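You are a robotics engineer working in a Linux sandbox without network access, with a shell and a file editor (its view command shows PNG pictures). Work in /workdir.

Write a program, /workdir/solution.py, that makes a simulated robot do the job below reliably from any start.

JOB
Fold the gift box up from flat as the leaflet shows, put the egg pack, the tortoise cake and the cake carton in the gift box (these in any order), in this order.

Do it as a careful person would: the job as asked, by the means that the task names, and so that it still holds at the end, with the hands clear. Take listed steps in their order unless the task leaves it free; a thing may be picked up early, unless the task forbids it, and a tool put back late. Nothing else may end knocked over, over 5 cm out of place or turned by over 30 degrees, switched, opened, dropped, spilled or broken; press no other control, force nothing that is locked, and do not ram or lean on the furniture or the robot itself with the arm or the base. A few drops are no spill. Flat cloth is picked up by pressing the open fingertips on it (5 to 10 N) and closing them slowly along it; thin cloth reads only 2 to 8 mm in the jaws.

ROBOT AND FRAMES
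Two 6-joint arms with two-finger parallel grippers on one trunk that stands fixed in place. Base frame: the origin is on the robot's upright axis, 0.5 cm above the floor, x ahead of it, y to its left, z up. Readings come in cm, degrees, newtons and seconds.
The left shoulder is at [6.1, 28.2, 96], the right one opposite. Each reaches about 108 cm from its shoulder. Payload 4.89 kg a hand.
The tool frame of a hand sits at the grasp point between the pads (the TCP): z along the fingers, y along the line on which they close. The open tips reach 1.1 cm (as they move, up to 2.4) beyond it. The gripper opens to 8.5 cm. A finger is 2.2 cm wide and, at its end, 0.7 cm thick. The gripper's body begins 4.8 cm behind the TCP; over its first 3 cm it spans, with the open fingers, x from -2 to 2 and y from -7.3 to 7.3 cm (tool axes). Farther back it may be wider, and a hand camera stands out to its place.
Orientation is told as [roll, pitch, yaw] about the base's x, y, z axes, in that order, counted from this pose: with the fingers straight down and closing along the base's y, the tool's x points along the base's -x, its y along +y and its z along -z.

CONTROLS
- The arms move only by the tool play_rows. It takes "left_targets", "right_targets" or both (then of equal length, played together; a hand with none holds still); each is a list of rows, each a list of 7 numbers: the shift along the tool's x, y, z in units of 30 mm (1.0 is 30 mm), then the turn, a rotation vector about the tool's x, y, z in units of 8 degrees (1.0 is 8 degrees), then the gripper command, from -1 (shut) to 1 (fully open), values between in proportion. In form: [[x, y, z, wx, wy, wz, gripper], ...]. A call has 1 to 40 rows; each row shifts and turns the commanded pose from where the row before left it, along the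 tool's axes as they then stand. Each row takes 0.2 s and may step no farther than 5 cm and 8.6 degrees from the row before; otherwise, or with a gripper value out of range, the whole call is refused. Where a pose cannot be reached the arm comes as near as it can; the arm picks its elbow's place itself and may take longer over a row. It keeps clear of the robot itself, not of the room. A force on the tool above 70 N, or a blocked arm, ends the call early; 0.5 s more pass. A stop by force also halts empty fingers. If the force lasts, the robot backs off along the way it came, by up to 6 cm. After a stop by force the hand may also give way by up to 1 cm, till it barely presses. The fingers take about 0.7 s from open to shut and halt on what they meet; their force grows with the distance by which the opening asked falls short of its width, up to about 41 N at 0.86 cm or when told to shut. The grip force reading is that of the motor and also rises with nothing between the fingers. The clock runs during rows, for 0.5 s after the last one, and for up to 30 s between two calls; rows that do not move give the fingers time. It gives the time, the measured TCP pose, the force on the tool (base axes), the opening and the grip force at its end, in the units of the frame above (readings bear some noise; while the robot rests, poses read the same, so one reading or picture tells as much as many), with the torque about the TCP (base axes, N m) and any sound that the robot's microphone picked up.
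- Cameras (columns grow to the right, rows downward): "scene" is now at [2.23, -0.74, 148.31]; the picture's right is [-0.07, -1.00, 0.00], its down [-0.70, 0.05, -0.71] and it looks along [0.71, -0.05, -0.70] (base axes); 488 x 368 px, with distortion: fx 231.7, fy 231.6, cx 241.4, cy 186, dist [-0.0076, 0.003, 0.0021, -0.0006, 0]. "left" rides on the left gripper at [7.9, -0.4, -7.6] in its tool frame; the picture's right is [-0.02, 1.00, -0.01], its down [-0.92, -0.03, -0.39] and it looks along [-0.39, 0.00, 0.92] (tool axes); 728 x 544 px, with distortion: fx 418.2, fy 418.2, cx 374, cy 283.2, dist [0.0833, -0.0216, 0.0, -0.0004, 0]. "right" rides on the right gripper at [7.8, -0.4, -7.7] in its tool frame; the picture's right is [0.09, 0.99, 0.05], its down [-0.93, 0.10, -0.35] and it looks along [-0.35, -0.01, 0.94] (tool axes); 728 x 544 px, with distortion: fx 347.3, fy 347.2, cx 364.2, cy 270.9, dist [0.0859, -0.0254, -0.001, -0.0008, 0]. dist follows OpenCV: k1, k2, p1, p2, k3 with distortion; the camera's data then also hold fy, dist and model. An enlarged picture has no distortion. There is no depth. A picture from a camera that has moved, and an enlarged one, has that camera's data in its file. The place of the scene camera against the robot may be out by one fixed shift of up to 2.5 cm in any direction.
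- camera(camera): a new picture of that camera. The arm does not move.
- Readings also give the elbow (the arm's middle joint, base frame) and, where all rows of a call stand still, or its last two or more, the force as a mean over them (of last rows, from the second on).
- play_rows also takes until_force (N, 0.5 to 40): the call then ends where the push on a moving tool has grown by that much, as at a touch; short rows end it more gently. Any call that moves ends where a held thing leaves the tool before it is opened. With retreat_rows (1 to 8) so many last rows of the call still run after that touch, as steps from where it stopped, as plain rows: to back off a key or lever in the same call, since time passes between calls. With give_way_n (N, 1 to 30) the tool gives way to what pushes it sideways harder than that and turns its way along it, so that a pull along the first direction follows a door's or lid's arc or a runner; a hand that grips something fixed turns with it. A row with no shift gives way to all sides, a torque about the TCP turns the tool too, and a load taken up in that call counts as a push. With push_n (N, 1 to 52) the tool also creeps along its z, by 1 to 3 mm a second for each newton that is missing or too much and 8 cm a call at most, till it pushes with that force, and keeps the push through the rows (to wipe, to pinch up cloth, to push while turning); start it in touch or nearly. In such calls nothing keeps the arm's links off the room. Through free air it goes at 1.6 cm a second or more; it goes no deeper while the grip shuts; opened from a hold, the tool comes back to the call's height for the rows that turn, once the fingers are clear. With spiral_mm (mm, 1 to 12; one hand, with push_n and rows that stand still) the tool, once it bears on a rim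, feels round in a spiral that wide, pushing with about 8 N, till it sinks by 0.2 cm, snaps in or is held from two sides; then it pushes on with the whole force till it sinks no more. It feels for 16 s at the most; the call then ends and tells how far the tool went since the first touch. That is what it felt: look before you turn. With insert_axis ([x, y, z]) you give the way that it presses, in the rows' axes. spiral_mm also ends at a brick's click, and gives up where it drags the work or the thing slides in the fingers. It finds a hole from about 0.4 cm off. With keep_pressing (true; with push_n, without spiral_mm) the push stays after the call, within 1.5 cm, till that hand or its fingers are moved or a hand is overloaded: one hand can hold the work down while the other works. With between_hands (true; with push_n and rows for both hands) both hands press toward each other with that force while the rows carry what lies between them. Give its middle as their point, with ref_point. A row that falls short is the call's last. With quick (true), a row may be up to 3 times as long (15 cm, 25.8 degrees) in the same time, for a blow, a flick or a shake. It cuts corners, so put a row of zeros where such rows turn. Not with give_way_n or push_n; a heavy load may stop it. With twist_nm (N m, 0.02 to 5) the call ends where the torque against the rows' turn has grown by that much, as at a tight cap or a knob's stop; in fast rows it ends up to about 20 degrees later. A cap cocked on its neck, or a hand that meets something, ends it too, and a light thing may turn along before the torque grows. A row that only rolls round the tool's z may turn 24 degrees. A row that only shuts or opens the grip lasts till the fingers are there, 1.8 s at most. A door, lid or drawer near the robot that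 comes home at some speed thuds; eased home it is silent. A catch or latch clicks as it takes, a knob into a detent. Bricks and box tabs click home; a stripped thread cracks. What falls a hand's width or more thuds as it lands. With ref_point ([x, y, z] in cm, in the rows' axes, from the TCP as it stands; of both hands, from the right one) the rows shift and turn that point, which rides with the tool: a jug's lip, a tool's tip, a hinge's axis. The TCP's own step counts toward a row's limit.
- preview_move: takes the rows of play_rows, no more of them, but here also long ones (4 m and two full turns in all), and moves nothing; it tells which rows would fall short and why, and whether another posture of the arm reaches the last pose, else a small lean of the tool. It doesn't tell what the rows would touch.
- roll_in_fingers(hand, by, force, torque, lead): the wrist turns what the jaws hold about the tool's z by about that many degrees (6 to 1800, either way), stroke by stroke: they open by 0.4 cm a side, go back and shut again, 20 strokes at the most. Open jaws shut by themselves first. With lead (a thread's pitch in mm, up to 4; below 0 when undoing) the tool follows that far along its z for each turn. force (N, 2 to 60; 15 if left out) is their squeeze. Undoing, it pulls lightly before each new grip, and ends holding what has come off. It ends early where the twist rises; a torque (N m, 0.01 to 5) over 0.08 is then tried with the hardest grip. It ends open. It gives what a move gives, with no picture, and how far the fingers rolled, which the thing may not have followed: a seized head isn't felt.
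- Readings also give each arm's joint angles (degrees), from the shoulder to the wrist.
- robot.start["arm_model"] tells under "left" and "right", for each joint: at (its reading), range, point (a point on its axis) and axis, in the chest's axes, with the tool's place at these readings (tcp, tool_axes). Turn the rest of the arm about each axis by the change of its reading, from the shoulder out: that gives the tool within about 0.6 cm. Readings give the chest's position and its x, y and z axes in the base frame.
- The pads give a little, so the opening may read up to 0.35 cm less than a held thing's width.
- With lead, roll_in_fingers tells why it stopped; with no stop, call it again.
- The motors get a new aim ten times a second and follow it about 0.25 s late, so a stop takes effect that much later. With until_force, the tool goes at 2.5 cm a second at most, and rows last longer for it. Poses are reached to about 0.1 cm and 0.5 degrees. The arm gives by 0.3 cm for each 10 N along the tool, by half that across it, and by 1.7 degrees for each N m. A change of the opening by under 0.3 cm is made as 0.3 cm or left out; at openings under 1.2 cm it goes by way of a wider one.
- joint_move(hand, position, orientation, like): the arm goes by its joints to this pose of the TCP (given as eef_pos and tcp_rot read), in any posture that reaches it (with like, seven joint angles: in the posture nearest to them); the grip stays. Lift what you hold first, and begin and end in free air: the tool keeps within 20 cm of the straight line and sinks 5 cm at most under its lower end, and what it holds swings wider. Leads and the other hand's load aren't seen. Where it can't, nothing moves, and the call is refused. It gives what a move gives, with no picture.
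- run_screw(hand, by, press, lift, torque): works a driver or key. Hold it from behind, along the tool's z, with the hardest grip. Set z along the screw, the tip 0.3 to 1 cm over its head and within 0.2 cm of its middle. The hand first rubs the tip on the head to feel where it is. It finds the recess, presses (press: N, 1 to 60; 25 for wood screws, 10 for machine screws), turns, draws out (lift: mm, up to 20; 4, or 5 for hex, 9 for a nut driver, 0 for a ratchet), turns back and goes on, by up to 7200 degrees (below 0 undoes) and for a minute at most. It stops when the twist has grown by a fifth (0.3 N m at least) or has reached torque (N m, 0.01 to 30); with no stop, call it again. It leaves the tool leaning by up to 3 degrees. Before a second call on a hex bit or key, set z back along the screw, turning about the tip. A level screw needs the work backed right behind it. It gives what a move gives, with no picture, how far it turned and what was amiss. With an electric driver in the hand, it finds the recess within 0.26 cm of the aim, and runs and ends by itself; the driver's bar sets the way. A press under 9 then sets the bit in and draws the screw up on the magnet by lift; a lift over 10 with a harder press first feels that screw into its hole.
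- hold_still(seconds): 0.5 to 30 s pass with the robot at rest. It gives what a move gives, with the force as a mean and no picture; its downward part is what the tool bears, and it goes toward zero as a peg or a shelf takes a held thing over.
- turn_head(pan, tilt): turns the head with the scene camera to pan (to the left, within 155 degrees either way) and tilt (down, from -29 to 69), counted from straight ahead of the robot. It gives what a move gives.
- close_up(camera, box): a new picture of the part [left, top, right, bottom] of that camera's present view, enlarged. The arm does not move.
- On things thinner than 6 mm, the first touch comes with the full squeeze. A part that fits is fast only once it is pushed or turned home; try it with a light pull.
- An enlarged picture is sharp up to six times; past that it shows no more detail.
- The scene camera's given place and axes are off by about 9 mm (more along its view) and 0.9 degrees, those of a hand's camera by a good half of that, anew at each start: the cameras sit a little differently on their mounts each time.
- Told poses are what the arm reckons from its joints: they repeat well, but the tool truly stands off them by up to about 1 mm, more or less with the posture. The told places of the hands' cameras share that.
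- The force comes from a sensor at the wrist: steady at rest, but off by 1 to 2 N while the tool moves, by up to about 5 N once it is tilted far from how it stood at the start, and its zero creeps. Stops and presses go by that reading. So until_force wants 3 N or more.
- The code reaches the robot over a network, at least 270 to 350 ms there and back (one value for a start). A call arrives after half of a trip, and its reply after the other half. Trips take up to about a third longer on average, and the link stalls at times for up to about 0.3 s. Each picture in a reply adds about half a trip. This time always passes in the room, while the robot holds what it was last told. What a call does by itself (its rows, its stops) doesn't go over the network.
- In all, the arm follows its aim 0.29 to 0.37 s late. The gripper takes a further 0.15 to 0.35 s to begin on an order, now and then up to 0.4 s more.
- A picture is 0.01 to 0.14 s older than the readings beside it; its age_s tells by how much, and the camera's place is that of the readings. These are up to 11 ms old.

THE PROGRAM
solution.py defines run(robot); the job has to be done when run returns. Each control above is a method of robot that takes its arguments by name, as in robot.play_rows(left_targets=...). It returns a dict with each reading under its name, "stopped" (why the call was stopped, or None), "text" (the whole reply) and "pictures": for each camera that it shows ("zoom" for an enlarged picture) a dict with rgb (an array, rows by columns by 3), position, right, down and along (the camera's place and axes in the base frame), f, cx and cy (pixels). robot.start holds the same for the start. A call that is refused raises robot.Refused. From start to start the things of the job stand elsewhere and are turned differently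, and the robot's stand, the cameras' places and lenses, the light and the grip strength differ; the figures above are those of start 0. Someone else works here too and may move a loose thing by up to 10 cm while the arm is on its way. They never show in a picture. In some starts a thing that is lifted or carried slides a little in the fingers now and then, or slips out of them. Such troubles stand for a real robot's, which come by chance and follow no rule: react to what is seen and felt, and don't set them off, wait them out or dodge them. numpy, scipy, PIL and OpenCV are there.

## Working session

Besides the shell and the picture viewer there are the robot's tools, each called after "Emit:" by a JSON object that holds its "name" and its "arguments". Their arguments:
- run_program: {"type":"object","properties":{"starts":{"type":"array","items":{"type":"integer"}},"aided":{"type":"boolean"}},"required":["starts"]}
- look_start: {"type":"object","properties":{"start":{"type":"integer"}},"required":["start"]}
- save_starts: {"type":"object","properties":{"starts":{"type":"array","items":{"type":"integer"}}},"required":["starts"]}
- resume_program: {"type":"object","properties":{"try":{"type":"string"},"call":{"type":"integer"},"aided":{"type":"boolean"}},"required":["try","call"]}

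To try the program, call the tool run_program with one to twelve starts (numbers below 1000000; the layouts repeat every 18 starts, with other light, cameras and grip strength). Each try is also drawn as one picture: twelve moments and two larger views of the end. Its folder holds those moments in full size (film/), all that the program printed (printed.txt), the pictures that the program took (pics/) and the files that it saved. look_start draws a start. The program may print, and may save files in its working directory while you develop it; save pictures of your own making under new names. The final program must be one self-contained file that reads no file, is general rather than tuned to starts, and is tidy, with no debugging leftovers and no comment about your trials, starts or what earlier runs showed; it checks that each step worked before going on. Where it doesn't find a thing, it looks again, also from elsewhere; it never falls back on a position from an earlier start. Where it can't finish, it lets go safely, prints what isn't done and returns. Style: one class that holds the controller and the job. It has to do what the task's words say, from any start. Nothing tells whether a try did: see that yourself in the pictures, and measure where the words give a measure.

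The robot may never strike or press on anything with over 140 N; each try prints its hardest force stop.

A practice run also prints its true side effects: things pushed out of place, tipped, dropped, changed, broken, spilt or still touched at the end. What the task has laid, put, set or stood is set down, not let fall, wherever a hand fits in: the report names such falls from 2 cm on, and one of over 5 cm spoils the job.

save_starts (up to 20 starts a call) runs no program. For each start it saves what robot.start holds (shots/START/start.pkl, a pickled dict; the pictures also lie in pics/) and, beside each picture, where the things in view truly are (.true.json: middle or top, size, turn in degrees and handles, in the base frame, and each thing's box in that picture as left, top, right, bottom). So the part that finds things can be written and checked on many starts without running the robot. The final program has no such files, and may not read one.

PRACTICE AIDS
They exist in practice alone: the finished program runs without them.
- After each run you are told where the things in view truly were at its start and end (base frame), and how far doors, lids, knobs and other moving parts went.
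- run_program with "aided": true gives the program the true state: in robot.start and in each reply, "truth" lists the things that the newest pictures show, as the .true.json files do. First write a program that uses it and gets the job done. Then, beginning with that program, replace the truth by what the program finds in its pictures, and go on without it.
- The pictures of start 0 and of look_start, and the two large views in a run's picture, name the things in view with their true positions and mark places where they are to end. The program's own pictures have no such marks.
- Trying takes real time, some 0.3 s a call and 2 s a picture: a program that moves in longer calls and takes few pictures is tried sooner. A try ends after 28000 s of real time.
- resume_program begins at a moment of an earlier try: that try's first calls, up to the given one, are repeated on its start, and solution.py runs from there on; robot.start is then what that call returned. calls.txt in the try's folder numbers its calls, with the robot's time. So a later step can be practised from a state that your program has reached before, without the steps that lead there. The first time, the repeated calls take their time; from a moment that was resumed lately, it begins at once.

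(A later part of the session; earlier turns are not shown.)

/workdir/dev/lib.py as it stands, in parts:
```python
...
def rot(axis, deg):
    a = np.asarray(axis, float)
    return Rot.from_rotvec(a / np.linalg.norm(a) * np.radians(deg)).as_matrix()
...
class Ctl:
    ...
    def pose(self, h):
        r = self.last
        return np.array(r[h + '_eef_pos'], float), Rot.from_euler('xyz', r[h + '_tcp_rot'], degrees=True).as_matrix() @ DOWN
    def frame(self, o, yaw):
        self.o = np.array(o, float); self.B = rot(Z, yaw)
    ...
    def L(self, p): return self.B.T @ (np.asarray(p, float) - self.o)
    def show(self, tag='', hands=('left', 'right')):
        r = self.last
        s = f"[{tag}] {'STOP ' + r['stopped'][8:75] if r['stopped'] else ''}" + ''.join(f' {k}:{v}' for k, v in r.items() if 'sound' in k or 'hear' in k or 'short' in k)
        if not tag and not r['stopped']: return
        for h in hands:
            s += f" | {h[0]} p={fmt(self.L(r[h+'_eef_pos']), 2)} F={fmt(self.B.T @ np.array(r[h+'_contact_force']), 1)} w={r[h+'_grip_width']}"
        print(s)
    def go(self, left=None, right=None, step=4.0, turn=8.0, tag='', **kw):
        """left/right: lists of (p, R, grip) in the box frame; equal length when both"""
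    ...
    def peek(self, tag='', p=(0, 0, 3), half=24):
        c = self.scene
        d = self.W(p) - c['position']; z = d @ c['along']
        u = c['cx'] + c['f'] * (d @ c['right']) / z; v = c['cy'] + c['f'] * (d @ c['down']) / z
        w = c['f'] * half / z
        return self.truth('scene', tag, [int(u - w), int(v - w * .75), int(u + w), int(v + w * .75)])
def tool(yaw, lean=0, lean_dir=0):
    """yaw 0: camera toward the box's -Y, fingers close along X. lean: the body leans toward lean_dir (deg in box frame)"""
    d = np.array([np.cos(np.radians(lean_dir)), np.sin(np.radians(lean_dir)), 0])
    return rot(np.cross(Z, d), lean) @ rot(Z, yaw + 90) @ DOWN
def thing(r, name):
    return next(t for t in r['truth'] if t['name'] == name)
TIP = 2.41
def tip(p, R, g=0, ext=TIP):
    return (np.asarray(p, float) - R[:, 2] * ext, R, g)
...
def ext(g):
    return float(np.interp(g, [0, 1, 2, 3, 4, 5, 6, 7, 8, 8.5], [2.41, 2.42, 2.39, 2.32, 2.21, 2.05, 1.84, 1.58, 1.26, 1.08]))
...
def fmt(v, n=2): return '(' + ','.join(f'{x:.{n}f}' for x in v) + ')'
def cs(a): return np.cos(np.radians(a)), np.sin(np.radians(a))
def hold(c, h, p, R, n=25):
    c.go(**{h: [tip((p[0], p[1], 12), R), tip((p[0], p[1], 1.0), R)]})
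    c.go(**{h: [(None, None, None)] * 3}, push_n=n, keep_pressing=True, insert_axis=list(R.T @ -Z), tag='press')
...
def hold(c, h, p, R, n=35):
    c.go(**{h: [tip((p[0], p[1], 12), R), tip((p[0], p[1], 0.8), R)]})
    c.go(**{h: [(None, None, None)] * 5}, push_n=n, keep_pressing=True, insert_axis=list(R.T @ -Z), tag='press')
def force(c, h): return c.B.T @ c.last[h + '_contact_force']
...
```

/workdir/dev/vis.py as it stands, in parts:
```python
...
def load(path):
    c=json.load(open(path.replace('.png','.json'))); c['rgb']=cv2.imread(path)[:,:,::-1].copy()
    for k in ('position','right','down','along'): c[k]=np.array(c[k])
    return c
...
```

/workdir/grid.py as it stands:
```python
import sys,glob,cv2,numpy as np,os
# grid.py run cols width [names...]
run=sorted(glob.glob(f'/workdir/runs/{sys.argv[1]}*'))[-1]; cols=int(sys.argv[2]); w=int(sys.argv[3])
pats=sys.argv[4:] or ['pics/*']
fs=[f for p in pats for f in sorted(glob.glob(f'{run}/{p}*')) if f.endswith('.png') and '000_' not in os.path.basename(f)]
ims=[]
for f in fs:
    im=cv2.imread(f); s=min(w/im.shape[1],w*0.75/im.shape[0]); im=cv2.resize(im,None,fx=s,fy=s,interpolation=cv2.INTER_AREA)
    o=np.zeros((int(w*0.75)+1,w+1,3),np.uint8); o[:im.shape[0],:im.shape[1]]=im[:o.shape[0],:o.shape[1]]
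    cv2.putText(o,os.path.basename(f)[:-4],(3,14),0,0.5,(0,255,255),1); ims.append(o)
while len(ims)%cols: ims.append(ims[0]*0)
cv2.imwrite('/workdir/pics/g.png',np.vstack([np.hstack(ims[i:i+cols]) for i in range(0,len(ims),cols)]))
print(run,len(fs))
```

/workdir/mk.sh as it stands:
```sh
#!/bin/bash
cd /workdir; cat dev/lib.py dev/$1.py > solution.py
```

Emit:
{"name": "run_program", "arguments": {"starts": [17], "aided": true}}

```text
start 17: the program ran to its end; ended at 79 s after 39 calls; force stops 0; side effects: month box is still touched; picture: runs/014_start17/film.png
truly, at the start (base frame, cm): gift box middle [59.8, -19.8, 74.4], turned -83.0 degrees; egg pack middle [66.4, 16.6, 77.4], turned -122.0 degrees; gift box inside top [60.2, -19.8, 74.5], turned -83.0 degrees; tortoise cake middle [56.6, 16.1, 76.0], turned 60.0 degrees; cake carton middle [47.8, 18.0, 76.8], turned -171.0 degrees; sweets tray middle [57.0, 17.0, 75.0], turned -100.0 degrees; gift box front wall middle [51.0, -21.0, 74.4], turned to 0.0 degrees (shut 90.0, open 0.0); gift box right front ear middle [52.7, -33.0, 74.4], turned to 0.0 degrees (shut 90.0, open 0.0); gift box right outer wall middle [61.4, -31.9, 74.4], turned to 0.0 degrees (shut 90.0, open 0.0); gift box right wall top middle [61.8, -34.7, 74.4], turned to 0.0 degrees (shut 90.0, open 0.0); gift box right inner wall middle [62.1, -37.5, 74.4], turned to 0.0 degrees (shut 90.0, open 0.0); gift box left front ear middle [49.6, -8.9, 74.4], turned to 0.0 degrees (shut 90.0, open 0.0); gift box left inner wall middle [57.5, -2.1, 74.4], turned to 0.0 degrees (shut 90.0, open 0.0); gift box left outer wall middle [58.3, -7.7, 74.4], turned to 0.0 degrees (shut 90.0, open 0.0); gift box back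 wall middle [68.7, -18.7, 74.4], turned to 0.0 degrees (shut 90.0, open 0.0); gift box right back ear middle [70.1, -30.7, 74.4], turned to 0.0 degrees (shut 90.0, open 0.0)
truly, at the end (base frame, cm): gift box middle [60.1, -19.9, 74.4], turned -83.0 degrees; egg pack middle [66.4, 16.6, 77.4], turned -122.0 degrees; tortoise cake middle [56.6, 16.1, 76.0], turned 60.0 degrees; cake carton middle [47.8, 18.0, 76.8], turned -171.0 degrees; gift box front wall middle [51.2, -21.1, 74.6], turned to 3.9 degrees (shut 90.0, open 0.0); gift box back wall middle [69.0, -18.7, 74.4], turned to 0.0 degrees (shut 90.0, open 0.0); gift box left outer wall middle [58.5, -7.8, 74.4], turned to 0.0 degrees (shut 90.0, open 0.0); gift box left back ear middle [67.2, -6.7, 74.4], turned to 0.0 degrees (shut 90.0, open 0.0); gift box left front ear middle [49.8, -9.0, 74.6], turned to 0.0 degrees (shut 90.0, open 0.0); gift box right front ear middle [52.9, -33.1, 74.6], turned to 0.0 degrees (shut 90.0, open 0.0); gift box left wall top middle [58.1, -5.0, 74.4], turned to -0.0 degrees (shut 90.0, open 0.0); gift box right outer wall middle [61.7, -32.0, 74.4], turned to 0.0 degrees (shut 90.0, open 0.0); gift box left inner wall middle [57.8, -2.2, 74.4], turned to -0.0 degrees (shut 90.0, open 0.0); gift box right wall top middle [62.0, -34.8, 74.4], turned to -0.0 degrees (shut 90.0, open 0.0); gift box right inner wall middle [62.4, -37.6, 74.4], turned to -0.0 degrees (shut 90.0, open 0.0); gift box leaflet middle [89.2, -10.4, 87.6], turned -74.0 degrees
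truly, parts that move: gift box front wall turns from 90 (shut) to 0 (open) degrees: 0 at the start, 0 to 11.6 on the way, 3.9 at the end; gift box right front ear turns from 90 (shut) to 0 (open) degrees: 0 at the start, 0 to 0 on the way, 0 at the end; gift box right outer wall turns from 90 (shut) to 0 (open) degrees: 0 at the start, 0 to 0 on the way, 0 at the end; gift box right wall top turns from 90 (shut) to 0 (open) degrees: 0 at the start, 0 to 0 on the way, -0 at the end; gift box right inner wall turns from 90 (shut) to 0 (open) degrees: 0 at the start, 0 to 0 on the way, -0 at the end; gift box left front ear turns from 90 (shut) to 0 (open) degrees: 0 at the start, 0 to 0 on the way, 0 at the end; gift box left inner wall turns from 90 (shut) to 0 (open) degrees: 0 at the start, 0 to 0 on the way, -0 at the end; gift box left outer wall turns from 90 (shut) to 0 (open) degrees: 0 at the start, 0 to 0 on the way, 0 at the end
[press]  | l p=(-2.04,4.05,2.78) F=(-8.1,-8.1,35.2) w=0.0
[table] STOP in row 5 (right hand): the force on the tool changed by as much as  | r p=(0.01,-13.17,2.42) F=(0.2,-1.1,1.7) w=0.0
[edge]  | r p=(0.06,-12.53,2.41) F=(1.6,-7.9,3.4) w=0.0
[15]  | r p=(0.03,-12.09,3.63) F=(-0.0,-0.1,-0.1) w=0.0
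[table] STOP in row 5 (right hand): the force on the tool changed by as much as  | r p=(0.03,-13.20,2.42) F=(-0.0,-0.8,2.4) w=0.0
[edge]  | r p=(0.04,-12.44,2.43) F=(-1.8,-10.0,3.8) w=0.0
[15]  | r p=(0.04,-12.30,3.46) F=(0.5,-8.9,-1.0) w=0.0
[lifted]  | r p=(0.02,-8.99,6.87) F=(-0.0,-0.8,-0.2) w=0.0
   <70> box=(0.1,0.2,0.1) yaw=-83.0 tilt=0 BW=0 FW=4 LOW=0 LBE=0 LFE=0 LWT=-0 RFE=0 ROW=0 RBE=0 LIW=-0 RWT=-0 
   <off> box=(0.1,0.3,0.1) yaw=-83.0 tilt=0 BW=0 FW=4 LOW=0 LBE=0 LFE=0 LWT=-0 RFE=0 ROW=0 RBE=0 LIW=-0 RWT=-0 
[90]  | r p=(0.08,-7.41,6.24) F=(-0.3,-0.6,0.0) w=0.0
[100]  | r p=(0.08,-6.73,6.13) F=(-0.1,-0.6,-0.2) w=0.0
   <100> box=(0.1,0.3,0.1) yaw=-83.0 tilt=0 BW=0 FW=4 LOW=0 LBE=0 LFE=0 RFE=0 LWT=-0 ROW=0 RBE=0 LIW=-0 RWT=-0 
   <off> box=(0.1,0.3,0.1) yaw=-83.0 tilt=0 FW=4 BW=0 LOW=0 LBE=0 LFE=0 RFE=0 LWT=-0 ROW=0 RBE=0 LIW=-0 RWT=-0 
[112]  | r p=(0.06,-5.94,5.95) F=(-0.1,-0.3,-0.1) w=0.0
   <112> box=(0.1,0.3,0.1) yaw=-83.0 tilt=0 BW=0 FW=4 LOW=0 LBE=0 LFE=0 RFE=0 LWT=-0 ROW=0 RBE=0 LIW=-0 RWT=-0 
   <off> box=(0.1,0.3,0.1) yaw=-83.0 tilt=0 FW=4 BW=0 LOW=0 LBE=0 LFE=0 RFE=0 LWT=-0 ROW=0 RBE=0 LIW=-0 RWT=-0 
[125]  | r p=(-0.00,-5.22,5.56) F=(0.0,-0.5,-0.2) w=0.0
   <125> box=(0.1,0.3,0.1) yaw=-83.0 tilt=0 BW=0 FW=4 LOW=0 LBE=0 LFE=0 RFE=0 LWT=-0 ROW=0 RBE=0 LIW=-0 RWT=-0 
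   <off> box=(0.1,0.3,0.1) yaw=-83.0 tilt=0 FW=4 BW=0 LOW=0 LBE=0 LFE=0 RFE=0 LWT=-0 ROW=0 RBE=0 LIW=-0 RWT=-0 
   <later> box=(0.1,0.3,0.1) yaw=-83.0 tilt=0 FW=4 BW=0 LOW=0 LBE=0 LFE=0 RFE=0 LWT=-0 ROW=0 RBE=0 LIW=-0 RWT=-0
```

```bash
cd /workdir; cat > dev/e9.py <<'EOF'
def run(robot):
    c = Ctl(robot); c.scene = robot.start['pictures']['scene']
    c.frame([59.8, -19.8, 74.3], -82.8)
    c.show = lambda *a, **k: None
    RL = tool(-90, 25, 180); h = 'right'; out = -Y
    hold(c, 'left', (-1, 4), RL, 35)
    F = lambda h='right': c.B.T @ c.last[h + '_contact_force']
    c.go(right=[tip((-1, -13, 9), tool(0))])
    for x, yaw, g, need, lean0, lean in ((0, 0, 0, 7, 0, 0), (0, 0, 0, 7, 0, 1), (-1, 0, 0, 7, 0, 0), (-1, 3, 0, 7, 0, 0), (-1, -3, 0, 7, 0, 0), (-1, 0, 0, 4, 0, 0), (-1, 0, 0, 12, 0, 0), (-1, 0, 3, 7, 0, 0), (-1, 0, 8.5, 7, 0, 0), (-1, 0, 0, 7, -2, 1), (-1, 0, 0, 7, -4, 2), (-1, 0, 0, 7, 2, 0)):
        R = tool(yaw, lean0, -90); E = ext(g)
        y = c.L(thing(c.last, 'gift box front wall')['pivot'])[1] - 5.15 - 1.1
        s = np.array([x, y - 0.4, 0])
        c.go(right=[tip(s + Z * 2, R, g, E)] * 3 + [tip(s + Z * 0.4, R, g, E)])
        c.go(right=[tip(s - Z * 0.5, R, g, E)], step=0.2, until_force=4)
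        P, Q = c.pose(h); z0 = (c.L(P) + (c.B.T @ Q)[:, 2] * E)[2] - abs(Q[2, 0]) * 1.1
        p = c.L(c.cmd[h][0]) - out * 0.3 - Z * 0.03
        for i in range(10):
            p = p - out * 0.1
            c.go(right=[(p, None, None)], step=0.15)
            if F() @ out > need: break
        def state():
            w = thing(c.last, 'gift box front wall'); a = w['now']; hg = c.L(w['pivot']); hg[2] = 0.09
            P, Q = c.pose(h); Q = c.B.T @ Q
            k = c.L(P) + Q[:, 2] * E - Q[:, 0] * 1.1 - Z * z0 - hg
            return f" | a={a} s={k @ (Y * cs(a)[1] + Z * cs(a)[0]):.3f} F={fmt(F()[1:], 1)}"
        q = c.L(c.pose(h)[0]); pre = (q - p) @ out + 0.05
        txt = f'{x} {yaw} {g} {need} {lean0} {lean}: z0={z0:.2f}' + state()
        e = p + R[:, 2] * E - R[:, 0] * 1.1; r = 5.15 - pre; hinge = e + Y * r
        def arc(a, r=r):
            Q = tool(yaw, lean0 + lean * a, -90)
            return tip(hinge + Q[:, 0] * 1.1 + r * (out * cs(a)[0] + Z * cs(a)[1]), Q, g, E)
        c.go(right=[arc(a) for a in (2, 4, 7)]); txt += state()
        c.go(right=[arc(a) for a in (11, 15, 19)]); txt += state()
        c.last = robot.hold_still(seconds=5); txt += state()
        print(txt)
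        c.go(right=[arc(19, r + 1)])
EOF
./mk.sh e9
```

```text
(no output)
```

Emit:
{"name": "run_program", "arguments": {"starts": [17], "aided": true}}

```text
start 17: the program ran to its end; ended at 244 s after 127 calls; force stops 0; side effects: month box is still touched; picture: runs/015_start17/film.png
truly, at the start (base frame, cm): gift box middle [59.8, -19.8, 74.4], turned -83.0 degrees; egg pack middle [66.4, 16.6, 77.4], turned -122.0 degrees; gift box inside top [60.2, -19.8, 74.5], turned -83.0 degrees; tortoise cake middle [56.6, 16.1, 76.0], turned 60.0 degrees; cake carton middle [47.8, 18.0, 76.8], turned -171.0 degrees; sweets tray middle [57.0, 17.0, 75.0], turned -100.0 degrees; gift box front wall middle [51.0, -21.0, 74.4], turned to 0.0 degrees (shut 90.0, open 0.0); gift box right front ear middle [52.7, -33.0, 74.4], turned to 0.0 degrees (shut 90.0, open 0.0); gift box right outer wall middle [61.4, -31.9, 74.4], turned to 0.0 degrees (shut 90.0, open 0.0); gift box right wall top middle [61.8, -34.7, 74.4], turned to 0.0 degrees (shut 90.0, open 0.0); gift box right inner wall middle [62.1, -37.5, 74.4], turned to 0.0 degrees (shut 90.0, open 0.0); gift box left front ear middle [49.6, -8.9, 74.4], turned to 0.0 degrees (shut 90.0, open 0.0); gift box left inner wall middle [57.5, -2.1, 74.4], turned to 0.0 degrees (shut 90.0, open 0.0); gift box left outer wall middle [58.3, -7.7, 74.4], turned to 0.0 degrees (shut 90.0, open 0.0); gift box back wall middle [68.7, -18.7, 74.4], turned to 0.0 degrees (shut 90.0, open 0.0); gift box right back ear middle [70.1, -30.7, 74.4], turned to 0.0 degrees (shut 90.0, open 0.0)
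truly, at the end (base frame, cm): gift box middle [60.2, -19.9, 74.4], turned -83.0 degrees; egg pack middle [66.4, 16.6, 77.4], turned -122.0 degrees; gift box inside top [60.6, -19.9, 74.5], turned -83.0 degrees; tortoise cake middle [56.6, 16.1, 76.0], turned 60.0 degrees; cake carton middle [47.8, 18.0, 76.8], turned -171.0 degrees; gift box front wall middle [51.4, -21.1, 75.0], turned to 13.6 degrees (shut 90.0, open 0.0); gift box back wall middle [69.1, -18.8, 74.4], turned to 0.0 degrees (shut 90.0, open 0.0); gift box left outer wall middle [58.6, -7.8, 74.4], turned to 0.0 degrees (shut 90.0, open 0.0); gift box left back ear middle [67.4, -6.8, 74.4], turned to 0.0 degrees (shut 90.0, open 0.0); gift box left front ear middle [50.0, -9.0, 75.0], turned to -0.0 degrees (shut 90.0, open 0.0); gift box left wall top middle [58.3, -5.0, 74.4], turned to -0.0 degrees (shut 90.0, open 0.0); gift box right front ear middle [53.1, -33.1, 75.0], turned to -0.0 degrees (shut 90.0, open 0.0); gift box right outer wall middle [61.8, -32.0, 74.4], turned to 0.0 degrees (shut 90.0, open 0.0); gift box left inner wall middle [57.9, -2.3, 74.4], turned to -0.0 degrees (shut 90.0, open 0.0); gift box leaflet middle [89.2, -10.4, 87.6], turned -74.0 degrees; sweets tray middle [57.0, 17.0, 75.0], turned -100.0 degrees
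truly, parts that move: gift box front wall turns from 90 (shut) to 0 (open) degrees: 0 at the start, 0 to 29.3 on the way, 13.6 at the end; gift box right front ear turns from 90 (shut) to 0 (open) degrees: 0 at the start, 0 to 0 on the way, -0 at the end; gift box right outer wall turns from 90 (shut) to 0 (open) degrees: 0 at the start, 0 to 0 on the way, 0 at the end; gift box right wall top turns from 90 (shut) to 0 (open) degrees: 0 at the start, 0 to 0 on the way, -0 at the end; gift box right inner wall turns from 90 (shut) to 0 (open) degrees: 0 at the start, 0 to 0 on the way, 0 at the end; gift box left front ear turns from 90 (shut) to 0 (open) degrees: 0 at the start, 0 to 0 on the way, -0 at the end; gift box left inner wall turns from 90 (shut) to 0 (open) degrees: 0 at the start, 0 to 0 on the way, -0 at the end; gift box left outer wall turns from 90 (shut) to 0 (open) degrees: 0 at the start, 0 to 0 on the way, 0 at the end
0 0 0 7 0 0: z0=0.01 | a=0.0 s=-0.088 F=(-8.5,3.5) | a=4.7 s=-0.098 F=(-7.4,-1.2) | a=-0.0 s=1.404 F=(-0.4,-0.4) | a=-0.0 s=1.404 F=(-0.4,-0.6)
0 0 0 7 0 1: z0=-0.01 | a=-0.0 s=-0.084 F=(-8.3,3.7) | a=4.9 s=-0.073 F=(-6.0,-1.2) | a=15.4 s=-0.038 F=(-5.9,-1.2) | a=15.7 s=-0.051 F=(-5.9,-0.9)
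-1 0 0 7 0 0: z0=0.02 | a=2.3 s=-0.341 F=(-7.8,4.0) | a=7.1 s=-0.327 F=(-6.4,-0.4) | a=18.6 s=-0.307 F=(-7.8,-0.8) | a=18.7 s=-0.301 F=(-7.7,-0.7)
-1 3 0 7 0 0: z0=0.00 | a=5.7 s=-0.597 F=(-7.8,3.1) | a=10.8 s=-0.591 F=(-6.3,-0.2) | a=22.5 s=-0.562 F=(-6.0,-0.8) | a=22.7 s=-0.554 F=(-6.1,-0.8)
-1 -3 0 7 0 0: z0=0.02 | a=8.7 s=-0.896 F=(-7.6,3.5) | a=14.4 s=-0.866 F=(-5.0,0.2) | a=25.5 s=-0.804 F=(-4.1,-1.5) | a=25.5 s=-0.801 F=(-3.3,-1.1)
-1 0 0 4 0 0: z0=-0.01 | a=10.7 s=-1.057 F=(-5.0,2.6) | a=16.3 s=-1.018 F=(-2.9,-0.8) | a=25.4 s=-0.724 F=(-2.4,-1.0) | a=24.7 s=-0.664 F=(-2.5,-1.2)
-1 0 0 12 0 0: z0=-0.00 | a=11.0 s=-1.072 F=(-14.6,4.7) | a=15.7 s=-1.058 F=(-11.9,1.9) | a=27.1 s=-0.978 F=(-7.1,0.6) | a=27.1 s=-0.973 F=(-6.8,0.6)
-1 0 3 7 0 0: z0=0.06 | a=12.2 s=-1.160 F=(-9.4,3.7) | a=17.3 s=-1.147 F=(-7.7,0.8) | a=29.3 s=-1.014 F=(-2.5,-1.5) | a=29.3 s=-0.992 F=(-2.5,-1.3)
-1 0 8.5 7 0 0: z0=0.06 | a=13.6 s=-1.300 F=(-9.0,3.7) | a=19.6 s=-1.261 F=(-3.2,-0.4) | a=28.3 s=-0.944 F=(-2.9,-1.3) | a=28.2 s=-0.950 F=(-2.5,-1.0)
-1 0 0 7 -2 1: z0=0.02 | a=13.6 s=-1.315 F=(-7.4,4.0) | a=18.7 s=-1.196 F=(-1.3,-0.3) | a=23.4 s=-0.578 F=(-1.8,-0.7) | a=23.3 s=-0.574 F=(-1.8,-0.9)
-1 0 0 7 -4 2: z0=0.02 | a=13.8 s=-1.347 F=(-7.5,3.7) | a=17.1 s=-0.947 F=(-0.8,0.1) | a=20.8 s=-0.314 F=(-2.5,0.1) | a=21.0 s=-0.309 F=(-1.5,-0.1)
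-1 0 0 7 2 0: z0=0.00 | a=14.0 s=-1.224 F=(-8.1,1.2) | a=19.9 s=-1.177 F=(-4.8,0.4) | a=28.7 s=-0.906 F=(-3.2,-1.7) | a=28.8 s=-0.901 F=(-3.4,-1.4)
```

```bash
cd /workdir; cat >> dev/lib.py <<'EOF'
def corner(p, R, inward):
    """pose with the closed tips' leading side edge at p"""
    return tip(np.asarray(p, float) - R[:, 0] * np.sign(R[:, 0] @ inward) * 1.1, R)
def leaned(R, d, deg): return rot(np.cross(Z, d), deg) @ R
def lift_edge(c, h, hinge, out, r, R, upto, need=7.0, z0=9, maxlean=20):
    hinge = np.array(hinge, float); out = np.array(out, float)
    s = hinge + out * (r + 0.6)
    c.go(**{h: [corner(s + Z * z0, R, -out)]})
    for attempt in range(4):
        c.go(**{h: [corner(s + Z * 3, R, -out), corner(s + Z * 0.5, R, -out)]})
        f0 = force(c, h)
        c.go(**{h: [corner(s - Z * 0.5, R, -out)]}, step=0.2, until_force=4)
        p = c.L(c.cmd[h][0]) - Z * 0.03 - out * 0.3
        for i in range(12):
            p = p - out * 0.15
            c.go(**{h: [(p, None, None)]}, step=0.15)
            if (force(c, h) - f0) @ out > need: break
        c.show('edge', [h])
        q = c.L(c.pose(h)[0]); pre = (q - p) @ out + 0.05
        o = p - Z * TIP - out * (1.1 + r - pre)
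        arc = lambda a: corner(o + (r - pre) * (out * cs(a)[0] + Z * cs(a)[1]), leaned(R, out, min(a, maxlean)), -out)
        c.go(**{h: [arc(a) for a in (2, 4, 7, 11, *np.arange(15, upto + 0.1, 5))]}, tag='lifted')
        ang(c)
        if np.linalg.norm(force(c, h) - f0) > need * 0.4: break
    c.go(**{h: [corner(o + (r + 0.5) * (out * cs(upto - 5)[0] + Z * cs(upto - 5)[1]), leaned(R, out, maxlean), -out), corner(o + out * (r + 0.8) + Z * 2.5, leaned(R, out, 10), -out)]}, step=1)
    ang(c)
    return o
def ang(c, tag=''):
    s = f'   <{tag}> '
    for t in c.last.get('truth', []):
        if 'now' in t and 'gift' in t['name'] and abs(t['now']) > 0.5:
            s += ''.join(w[0] for w in t['name'].split()[2:]).upper() + f"={t['now']:.0f} "
        elif t['name'] == 'gift box':
            s += f"box={fmt(c.L(t['centre']), 1)} yaw={t['yaw']} tilt={t['tilt']} "
    print(s)
def wall(c, h, x, sy, R, over):
    out = Y * sy
    o = lift_edge(c, h, (x, sy * 6.36, 0), out, 5.15, R, 45)
    o[2] = 0
    d = lambda a: out * cs(a)[0] + Z * cs(a)[1]
    Q = leaned(R, out, 10)
    path = [corner(o + out * 5.8 + Z * 0.9, Q, -out)] + [corner(o + 5.2 * d(a) - Z * 1.3, Q, -out) for a in range(25, 81, 5)] + [corner(o + 3.9 * d(a) - d(a + 90) * 0.09, Q, -out) for a in np.linspace(88, over, 5)]
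    c.go(**{h: path}, tag='over'); ang(c)
    c.go(**{h: [corner(o + 3.9 * d(a), Q, -out) for a in (95, 80, 65)] + [corner(o + out * 2 + Z * 8, R, -out)]}); ang(c)
def ear(c, h, sx, sy, R, over):
    o = np.array([sx * 9.35, sy * 6.36, 3.0])
    def at(a):
        d = X * sx * cs(a)[0] - Y * sy * cs(a)[1]; n = X * sx * cs(a)[1] + Y * sy * cs(a)[0]
        return tip(o + d * 4.0 + n * (0.09 + abs(n @ R[:, 0]) * 0.8 + abs(n @ R[:, 1]) * 1.25), R)
    p, _, _ = at(-15)
    c.go(**{h: [(p + Z * 5, R, 0), (p, R, 0)] + [at(a) for a in np.linspace(-5, over, 13)]}, tag='ear'); ang(c)
    p, _, _ = at(75)
    c.go(**{h: [at(90), at(75), (p + Z * 5, R, 0)]}); ang(c)
EOF
sed -i "s/if not tag and not r\['stopped'\]: return/if not tag and (not r['stopped'] or 'as was asked' in r['stopped']): return/" dev/lib.py
cat > dev/e10.py <<'EOF'
def run(robot):
    c = Ctl(robot); c.scene = robot.start['pictures']['scene']
    c.frame([59.8, -19.8, 74.3], -82.8)
    RL = tool(-90, 25, 180); RR = tool(0)
    c.go(right=[tip((5, -13, 25), RR)])
    c.peek()
    hold(c, 'left', (-4, 0), RL, 8)
    p = c.L(c.pose('left')[0]); c.cmd['left'] = c.pose('left')
    c.go(left=[(p - Y * 6, None, None)], step=0.6, push_n=8, insert_axis=list(RL.T @ -Z), tag='drag'); ang(c)
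    c.cmd['left'] = c.pose('left')
    b = thing(c.last, 'gift box')
    c.frame([*b['centre'][:2], 74.3], b['yaw'])
    c.go(left=[(None, None, None)] * 5, push_n=35, keep_pressing=True, insert_axis=list(RL.T @ -Z), tag='press')
    wall(c, 'right', 2, -1, RR, 108)
    wall(c, 'right', 2, 1, RR, 108)
    c.peek()
    ear(c, 'right', 1, 1, RR, 108)
    ear(c, 'right', 1, -1, RR, 108)
    c.go(right=[tip((22, 0, 14), RR)])
    c.peek()
EOF
./mk.sh e10
```

```text
(no output)
```

Emit:
{"name": "run_program", "arguments": {"starts": [17], "aided": true}}

```text
start 17: the program ran to its end; ended at 98 s after 49 calls; force stops 0; side effects: month box is still touched; picture: runs/016_start17/film.png
truly, at the start (base frame, cm): gift box middle [59.8, -19.8, 74.4], turned -83.0 degrees; egg pack middle [66.4, 16.6, 77.4], turned -122.0 degrees; gift box inside top [60.2, -19.8, 74.5], turned -83.0 degrees; tortoise cake middle [56.6, 16.1, 76.0], turned 60.0 degrees; cake carton middle [47.8, 18.0, 76.8], turned -171.0 degrees; sweets tray middle [57.0, 17.0, 75.0], turned -100.0 degrees; gift box front wall middle [51.0, -21.0, 74.4], turned to 0.0 degrees (shut 90.0, open 0.0); gift box right front ear middle [52.7, -33.0, 74.4], turned to 0.0 degrees (shut 90.0, open 0.0); gift box right outer wall middle [61.4, -31.9, 74.4], turned to 0.0 degrees (shut 90.0, open 0.0); gift box right wall top middle [61.8, -34.7, 74.4], turned to 0.0 degrees (shut 90.0, open 0.0); gift box right inner wall middle [62.1, -37.5, 74.4], turned to 0.0 degrees (shut 90.0, open 0.0); gift box left front ear middle [49.6, -8.9, 74.4], turned to 0.0 degrees (shut 90.0, open 0.0); gift box left inner wall middle [57.5, -2.1, 74.4], turned to 0.0 degrees (shut 90.0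, open 0.0); gift box left outer wall middle [58.3, -7.7, 74.4], turned to 0.0 degrees (shut 90.0, open 0.0); gift box back wall middle [68.7, -18.7, 74.4], turned to 0.0 degrees (shut 90.0, open 0.0); gift box right back ear middle [70.1, -30.7, 74.4], turned to 0.0 degrees (shut 90.0, open 0.0)
truly, at the end (base frame, cm): gift box middle [54.9, -20.5, 74.4], turned -80.0 degrees; egg pack middle [66.4, 16.6, 77.4], turned -122.0 degrees; gift box inside top [55.3, -20.5, 74.5], turned -80.0 degrees; tortoise cake middle [56.6, 16.1, 76.0], turned 60.0 degrees; cake carton middle [47.8, 18.0, 76.8], turned -171.0 degrees; gift box left outer wall middle [52.8, -8.5, 74.4], turned to 0.0 degrees (shut 90.0, open 0.0); gift box front wall middle [46.7, -22.0, 76.1], turned to 40.2 degrees (shut 90.0, open 0.0); gift box back wall middle [62.8, -19.1, 76.4], turned to 50.5 degrees (shut 90.0, open 0.0); gift box left wall top middle [52.3, -5.7, 74.4], turned to -0.0 degrees (shut 90.0, open 0.0); gift box left front ear middle [44.7, -10.0, 76.0], turned to 0.0 degrees (shut 90.0, open 0.0); gift box left back ear middle [60.6, -7.2, 76.3], turned to 0.1 degrees (shut 90.0, open 0.0); gift box left inner wall middle [51.8, -3.0, 74.4], turned to -0.0 degrees (shut 90.0, open 0.0); gift box right inner wall middle [58.1, -38.1, 74.4], turned to -0.0 degrees (shut 90.0, open 0.0); gift box right outer wall middle [57.1, -32.5, 74.4], turned to 0.0 degrees (shut 90.0, open 0.0); gift box right wall top middle [57.6, -35.3, 74.4], turned to -0.0 degrees (shut 90.0, open 0.0); gift box right front ear middle [49.0, -34.0, 76.0], turned to -1.5 degrees (shut 90.0, open 0.0)
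truly, parts that move: gift box front wall turns from 90 (shut) to 0 (open) degrees: 0 at the start, 0 to 105 on the way, 40.2 at the end; gift box right front ear turns from 90 (shut) to 0 (open) degrees: 0 at the start, -1.5 to 0 on the way, -1.5 at the end; gift box right outer wall turns from 90 (shut) to 0 (open) degrees: 0 at the start, 0 to 0 on the way, 0 at the end; gift box right wall top turns from 90 (shut) to 0 (open) degrees: 0 at the start, 0 to 0 on the way, -0 at the end; gift box right inner wall turns from 90 (shut) to 0 (open) degrees: 0 at the start, 0 to 0 on the way, -0 at the end; gift box left front ear turns from 90 (shut) to 0 (open) degrees: 0 at the start, 0 to 0 on the way, 0 at the end; gift box left inner wall turns from 90 (shut) to 0 (open) degrees: 0 at the start, 0 to 0 on the way, -0 at the end; gift box left outer wall turns from 90 (shut) to 0 (open) degrees: 0 at the start, 0 to 0 on the way, 0 at the end
   <> box=(0.0,0.0,0.1) yaw=-83.0 tilt=0 FW=0 RFE=0 ROW=0 RWT=0 LFE=0 RIW=0 LOW=0 BW=0 RBE=0 LWT=0 
[press]  | l p=(-5.01,-0.01,2.83) F=(-2.9,-1.3,8.2) w=0.0
[drag]  | l p=(-5.03,-5.81,2.82) F=(-2.8,3.1,7.9) w=0.0
   <> box=(0.0,-5.2,0.1) yaw=-81.0 tilt=0 
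[press]  | l p=(-5.11,-0.41,2.77) F=(-5.0,-1.3,34.1) w=0.0
[edge]  | r p=(2.03,-12.58,2.42) F=(1.3,-8.3,4.2) w=0.0
[lifted]  | r p=(2.03,-11.67,5.24) F=(-1.0,-0.1,-0.3) w=0.0
   <> box=(0.0,0.2,0.1) yaw=-81.0 tilt=0 
[edge]  | r p=(2.04,-12.47,2.41) F=(-1.1,-8.0,3.6) w=0.0
[lifted]  | r p=(2.07,-11.55,5.23) F=(-0.6,-0.1,-0.4) w=0.0
   <> box=(0.0,0.3,0.1) yaw=-80.0 tilt=0 
[edge]  | r p=(2.04,-12.33,2.40) F=(1.8,-8.1,4.4) w=0.0
[lifted]  | r p=(2.02,-11.64,5.41) F=(-0.3,-8.8,4.1) w=0.0
   <> box=(0.1,0.4,0.1) yaw=-80.0 tilt=0 FW=41 
   <> box=(0.1,0.4,0.1) yaw=-80.0 tilt=0 FW=16 
[over]  | r p=(2.00,-6.54,5.90) F=(-0.7,-2.8,1.9) w=0.0
   <> box=(0.1,0.4,0.1) yaw=-80.0 tilt=0 FW=105 
   <> box=(0.1,0.4,0.1) yaw=-80.0 tilt=0 FW=53 
[edge]  | r p=(2.11,13.02,2.41) F=(-0.9,7.0,0.1) w=0.0
[lifted]  | r p=(2.15,12.40,5.42) F=(1.6,7.1,2.7) w=0.0
   <> box=(0.0,0.3,0.1) yaw=-80.0 tilt=0 BW=42 FW=53 
   <> box=(0.0,0.3,0.1) yaw=-80.0 tilt=0 BW=17 FW=53 
[over]  | r p=(2.06,7.28,5.94) F=(1.5,1.8,1.0) w=0.0
   <> box=(0.0,0.3,0.1) yaw=-80.0 tilt=0 BW=106 FW=53 
   <> box=(0.0,0.3,0.1) yaw=-80.0 tilt=0 BW=53 FW=53 
   <> box=(0.0,0.3,0.1) yaw=-80.0 tilt=0 LOW=0 BW=53 FW=53 LFE=0 LWT=-0 LBE=0 LIW=-0 RBE=0 ROW=0 RFE=0 RWT=-0 
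[ear]  | r p=(9.56,2.07,5.48) F=(0.5,-0.1,-0.4) w=0.0
   <> box=(0.0,0.3,0.1) yaw=-80.0 tilt=0 RBE=-2 FW=53 BW=50 
   <> box=(0.0,0.3,0.1) yaw=-80.0 tilt=0 FW=53 BW=50 RBE=-2 
[ear]  | r p=(9.53,-2.04,5.43) F=(0.2,-0.2,0.1) w=0.0
   <> box=(0.0,0.3,0.1) yaw=-80.0 tilt=0 RFE=-2 FW=40 BW=50 RBE=-2 
   <> box=(0.0,0.3,0.1) yaw=-80.0 tilt=0 FW=40 BW=50 RFE=-2 
   <> box=(0.0,0.3,0.1) yaw=-80.0 tilt=0 LOW=0 FW=40 BW=50 LWT=-0 LFE=0 LBE=0 LIW=-0 RIW=-0 ROW=0 RWT=-0 RFE=-2
```

```bash
cd /workdir; python3 grid.py 0 3 480
```

```text
/workdir/runs/016_start17 3
```

View /workdir/pics/g.png

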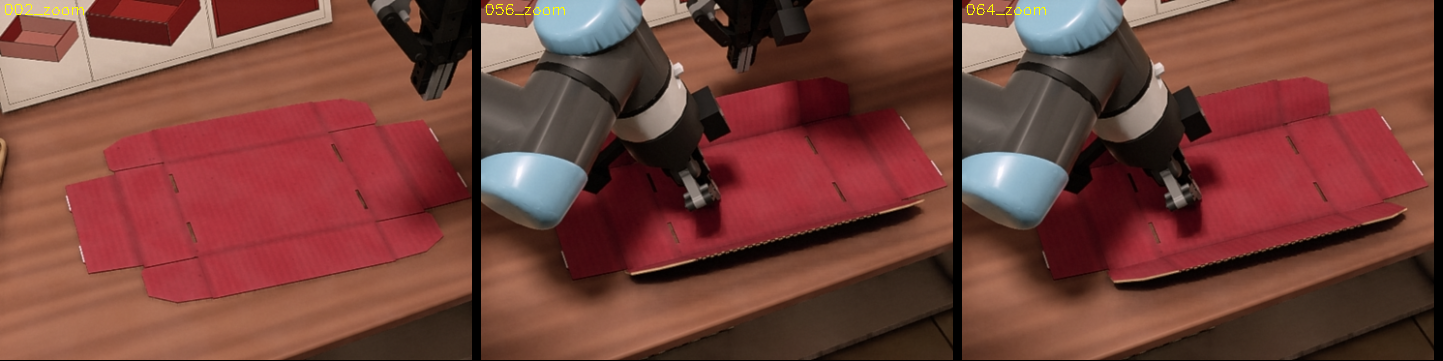

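```bash
cd /workdir; cat runs/016_start17/calls.txt | tail -12 | tr '\n' ';'; cat >> dev/lib.py <<'EOF'
import pickle
def resume(robot, start, o, yaw):
    c = Ctl(robot); c.scene = pickle.load(open(f'/workdir/shots/{start}/start.pkl', 'rb'))['pictures']['scene']
    c.frame(o, yaw)
    return c
EOF
cat > dev/e11.py <<'EOF'
def run(robot):
    c = Ctl(robot); c.scene = robot.camera(camera='scene')['pictures']['scene']; c.frame([54.9, -20.5, 74.3], -80.2)
    R = tool(0); h = 'right'
    for sy, plan in ((1, ((125, 0), (145, 0), (145, 5), (145, 20), (160, 0), (170, 0))), (-1, ((105, 0), (105, 2), (105, 10), (105, 30), (160, 0), (160, 0), (160, 3)))):
        out = Y * sy; o = np.array([4, sy * 6.36, 0.09])
        d = lambda a: out * cs(a)[0] + Z * cs(a)[1]
        at = lambda a: corner(o + 4.0 * d(a) - d(a + 90) * 0.09, R, -out)
        c.go(right=[corner(o + out * 5 + Z * 8, R, -out), corner(o + out * 5 + Z * 2, R, -out)])
        for m, t in plan:
            c.go(right=[corner(o + 5.2 * d(a) - Z * 1.3, R, -out) for a in range(40, 81, 10)] + [at(a) for a in np.linspace(90, min(m, 120), 4)] +
                 ([tip(o + 3.0 * d(a) - out * 1.1 + Z * 0.1, R) for a in np.linspace(120, m, 6)] if m > 120 else []))
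            if t: c.last = robot.hold_still(seconds=t)
            c.show(f'{m} {t}', [h]); ang(c)
            c.go(right=[at(a) for a in np.linspace(m, 50, 8)[1:]] + [corner(o + out * 5 + Z * 2, R, -out)]); ang(c, 'rest')
        c.go(right=[corner(o + out * 5 + Z * 8, R, -out)])
    c.peek()
    robot.hold_still(seconds=30)
    c.peek()
EOF
./mk.sh e11
```

```text
38 70.4 s play_rows;39 73.7 s play_rows;40 75.5 s play_rows;41 80.1 s play_rows;42 82.1 s play_rows;43 82.5 s close_up;44 87.2 s play_rows;45 88.9 s play_rows;46 93.5 s play_rows;47 95.3 s play_rows;48 97.2 s play_rows;49 97.5 s close_up;
```

Emit:
{"name": "resume_program", "arguments": {"try": "016_start17", "call": 42, "aided": true}}

```text
start 17: the program ran to its end; ended at 278 s after 40 calls; force stops 1, the hardest at 70 N; side effects: month box is still touched; month box front is still touched; picture: runs/017_start17/film.png
truly, at the start (base frame, cm): gift box middle [59.8, -19.8, 74.4], turned -83.0 degrees; egg pack middle [66.4, 16.6, 77.4], turned -122.0 degrees; gift box inside top [60.2, -19.8, 74.5], turned -83.0 degrees; tortoise cake middle [56.6, 16.1, 76.0], turned 60.0 degrees; cake carton middle [47.8, 18.0, 76.8], turned -171.0 degrees; sweets tray middle [57.0, 17.0, 75.0], turned -100.0 degrees; gift box front wall middle [51.0, -21.0, 74.4], turned to 0.0 degrees (shut 90.0, open 0.0); gift box right front ear middle [52.7, -33.0, 74.4], turned to 0.0 degrees (shut 90.0, open 0.0); gift box right outer wall middle [61.4, -31.9, 74.4], turned to 0.0 degrees (shut 90.0, open 0.0); gift box right wall top middle [61.8, -34.7, 74.4], turned to 0.0 degrees (shut 90.0, open 0.0); gift box right inner wall middle [62.1, -37.5, 74.4], turned to 0.0 degrees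 (shut 90.0, open 0.0); gift box left front ear middle [49.6, -8.9, 74.4], turned to 0.0 degrees (shut 90.0, open 0.0); gift box left inner wall middle [57.5, -2.1, 74.4], turned to 0.0 degrees (shut 90.0, open 0.0); gift box left outer wall middle [58.3, -7.7, 74.4], turned to 0.0 degrees (shut 90.0, open 0.0); gift box back wall middle [68.7, -18.7, 74.4], turned to 0.0 degrees (shut 90.0, open 0.0); gift box right back ear middle [70.1, -30.7, 74.4], turned to 0.0 degrees (shut 90.0, open 0.0)
truly, at the end (base frame, cm): gift box middle [56.2, -20.1, 74.4], turned -72.0 degrees; egg pack middle [66.4, 16.6, 77.4], turned -122.0 degrees; gift box inside top [56.6, -20.0, 74.5], turned -72.0 degrees; tortoise cake middle [56.6, 16.1, 76.0], turned 60.0 degrees; cake carton middle [47.8, 18.0, 76.8], turned -171.0 degrees; gift box front wall middle [51.7, -21.6, 76.4], turned to 129.7 degrees (shut 90.0, open 0.0); gift box left outer wall middle [52.4, -8.5, 74.4], turned to 0.2 degrees (shut 90.0, open 0.0); gift box left front ear middle [47.7, -10.1, 76.5], turned to -4.8 degrees (shut 90.0, open 0.0); gift box back wall middle [61.9, -18.2, 77.0], turned to 96.9 degrees (shut 90.0, open 0.0); gift box left wall top middle [51.5, -5.8, 74.5], turned to -0.1 degrees (shut 90.0, open 0.0); gift box left back ear middle [60.1, -6.8, 77.1], turned to -41.3 degrees (shut 90.0, open 0.0); gift box left inner wall middle [50.6, -3.2, 74.5], turned to -0.1 degrees (shut 90.0, open 0.0); gift box right front ear middle [55.2, -33.2, 76.5], turned to -4.8 degrees (shut 90.0, open 0.0); gift box right outer wall middle [60.0, -31.7, 74.4], turned to 0.1 degrees (shut 90.0, open 0.0); gift box right back ear middle [67.2, -28.5, 77.1], turned to -41.2 degrees (shut 90.0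, open 0.0); gift box right wall top middle [60.9, -34.4, 74.4], turned to 0.0 degrees (shut 90.0, open 0.0)
truly, parts that move: gift box front wall turns from 90 (shut) to 0 (open) degrees: 0 at the start, 0 to 146.4 on the way, 129.7 at the end; gift box right front ear turns from 90 (shut) to 0 (open) degrees: 0 at the start, -17.7 to 0 on the way, -4.8 at the end; gift box right outer wall turns from 90 (shut) to 0 (open) degrees: 0 at the start, 0 to 0.2 on the way, 0.1 at the end; gift box right wall top turns from 90 (shut) to 0 (open) degrees: 0 at the start, 0 to 0 on the way, 0 at the end; gift box right inner wall turns from 90 (shut) to 0 (open) degrees: 0 at the start, 0 to 0 on the way, -0 at the end; gift box left front ear turns from 90 (shut) to 0 (open) degrees: 0 at the start, -17.7 to 0 on the way, -4.8 at the end; gift box left inner wall turns from 90 (shut) to 0 (open) degrees: 0 at the start, -0.1 to 0 on the way, -0.1 at the end; gift box left outer wall turns from 90 (shut) to 0 (open) degrees: 0 at the start, 0 to 0.7 on the way, 0.2 at the end
8 FW=52 
   <rest> box=(0.1,-0.0,0.1) yaw=-80.0 tilt=0 LOW=1 BW=96 FW=52 RBE=-38 LBE=-38 
[160 0]  | r p=(4.02,2.78,3.95) F=(-0.0,8.0,10.0) w=0.0
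   <> box=(0.1,-0.0,0.1) yaw=-80.0 tilt=0 BW=163 RBE=-73 LBE=-73 LOW=1 FW=52 
   <rest> box=(0.1,-0.0,0.1) yaw=-80.0 tilt=0 LOW=1 BW=96 RBE=-40 FW=52 LBE=-40 
[170 0]  | r p=(4.01,2.68,3.84) F=(0.6,9.4,18.7) w=0.0
   <> box=(0.1,-0.0,0.1) yaw=-80.0 tilt=0 BW=165 RBE=-76 LBE=-76 LOW=1 FW=52 
   <rest> box=(0.1,-0.0,0.1) yaw=-80.0 tilt=0 LOW=1 BW=97 RBE=-41 FW=52 LBE=-41 
[105 0]  | r p=(3.99,-6.62,6.22) F=(-1.2,-2.4,1.2) w=0.0
   <> box=(0.1,-0.0,0.1) yaw=-80.0 tilt=0 FW=105 LOW=1 BW=97 LBE=-41 
   <rest> box=(0.1,-0.0,0.1) yaw=-80.0 tilt=0 FW=55 LOW=1 BW=97 LBE=-41 RBE=-41 
[105 2]  | r p=(4.02,-6.64,6.21) F=(0.3,-2.6,0.2) w=0.0
   <> box=(0.1,-0.0,0.1) yaw=-80.0 tilt=0 FW=104 LOW=1 BW=97 LBE=-41 
   <rest> box=(0.1,-0.0,0.1) yaw=-80.0 tilt=0 FW=59 LOW=1 BW=97 LBE=-41 RBE=-41 
[105 10]  | r p=(3.99,-6.64,6.18) F=(-0.0,-2.0,0.2) w=0.0
   <> box=(0.1,-0.0,0.1) yaw=-80.0 tilt=0 FW=104 LOW=1 BW=97 LBE=-41 
   <rest> box=(0.1,-0.0,0.1) yaw=-80.0 tilt=0 FW=61 LOW=1 BW=97 LBE=-41 RBE=-41 
[105 30]  | r p=(4.01,-6.64,6.19) F=(-0.0,-1.8,1.4) w=0.0
   <> box=(0.1,-0.0,0.1) yaw=-80.0 tilt=0 FW=104 LOW=1 BW=97 LBE=-41 
   <rest> box=(0.1,-0.0,0.1) yaw=-80.0 tilt=0 FW=61 LOW=1 BW=97 LBE=-41 RBE=-41 
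[] STOP in row 12 (left hand): the force on the tool passed its limit at 70 | r p=(4.08,-3.89,5.10) F=(-0.4,-1.0,3.8) w=0.0
[160 0] STOP in row 12 (left hand): the force on the tool passed its limit at 70 | r p=(4.08,-3.89,5.10) F=(-0.4,-1.0,3.8) w=0.0
   <> box=(0.1,0.5,0.1) yaw=-78.0 tilt=0 FW=140 LOW=1 LFE=-6 BW=97 RFE=-6 LBE=-41 RBE=-41 
   <rest> box=(0.1,0.5,0.1) yaw=-78.0 tilt=0 FW=130 LOW=1 LFE=-1 BW=97 LBE=-41 RFE=-1 RBE=-41 
[160 0]  | r p=(3.89,-2.84,4.62) F=(-0.9,-21.3,33.1) w=0.0
   <> box=(-0.1,1.1,0.1) yaw=-75.0 tilt=0 FW=146 LFE=-18 BW=97 RFE=-18 LBE=-41 RBE=-41 
   <rest> box=(-0.0,1.0,0.1) yaw=-75.0 tilt=0 FW=130 LFE=-4 BW=97 LBE=-41 RFE=-4 RBE=-41 
[160 3]  | r p=(3.89,-2.77,4.56) F=(0.1,-18.0,31.4) w=0.0
   <> box=(-0.2,1.4,0.1) yaw=-72.0 tilt=0 FW=143 LFE=-13 BW=97 RFE=-13 LBE=-41 RBE=-41 
   <rest> box=(-0.2,1.3,0.1) yaw=-72.0 tilt=0 FW=130 LFE=-5 BW=97 LBE=-41 RFE=-5 RBE=-41 
   <> box=(-0.2,1.3,0.1) yaw=-72.0 tilt=0 FW=130 LOW=0 LFE=-5 BW=97 LWT=-0 LBE=-41 LIW=-0 RFE=-5 ROW=0 RBE=-41 RWT=0 
   <> box=(-0.2,1.3,0.1) yaw=-72.0 tilt=0 FW=130 LOW=0 LFE=-5 BW=97 LWT=-0 LBE=-41 LIW=-0 RFE=-5 ROW=0 RBE=-41 RWT=0
```

```bash
cd /workdir; head -12 runs/017_start17/printed.txt; python3 grid.py 0 2 480 pics/*zoom
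```

```text
[125 0]  | r p=(4.03,3.71,5.19) F=(-1.2,5.7,3.0) w=0.0
   <> box=(0.0,0.0,0.1) yaw=-80.0 tilt=0 BW=146 RBE=-16 LBE=-16 FW=53 
   <rest> box=(0.0,0.0,0.1) yaw=-80.0 tilt=0 BW=77 FW=53 RBE=-2 LBE=-2 
[145 0]  | r p=(4.05,3.17,4.65) F=(-0.5,9.9,7.0) w=0.0
   <> box=(0.1,-0.0,0.1) yaw=-80.0 tilt=0 BW=154 LOW=1 RBE=-38 LBE=-38 FW=52 
   <rest> box=(0.1,-0.0,0.1) yaw=-80.0 tilt=0 BW=84 LOW=1 FW=52 RBE=-23 LBE=-23 
[145 5]  | r p=(4.02,2.86,4.37) F=(0.1,3.3,3.1) w=0.0
   <> box=(0.1,-0.0,0.1) yaw=-80.0 tilt=0 BW=159 RBE=-65 LOW=1 LBE=-65 FW=52 
   <rest> box=(0.1,-0.0,0.1) yaw=-80.0 tilt=0 LOW=1 BW=94 FW=52 RBE=-35 LBE=-35 
[145 20]  | r p=(4.02,2.83,4.31) F=(0.2,2.9,2.5) w=0.0
   <> box=(0.1,-0.0,0.1) yaw=-80.0 tilt=0 BW=160 RBE=-68 LOW=1 LBE=-68 FW=52 
   <rest> box=(0.1,-0.0,0.1) yaw=-80.0 tilt=0 LOW=1 BW=96 FW=52 RBE=-38 LBE=-38 
/workdir/runs/017_start17 2
```

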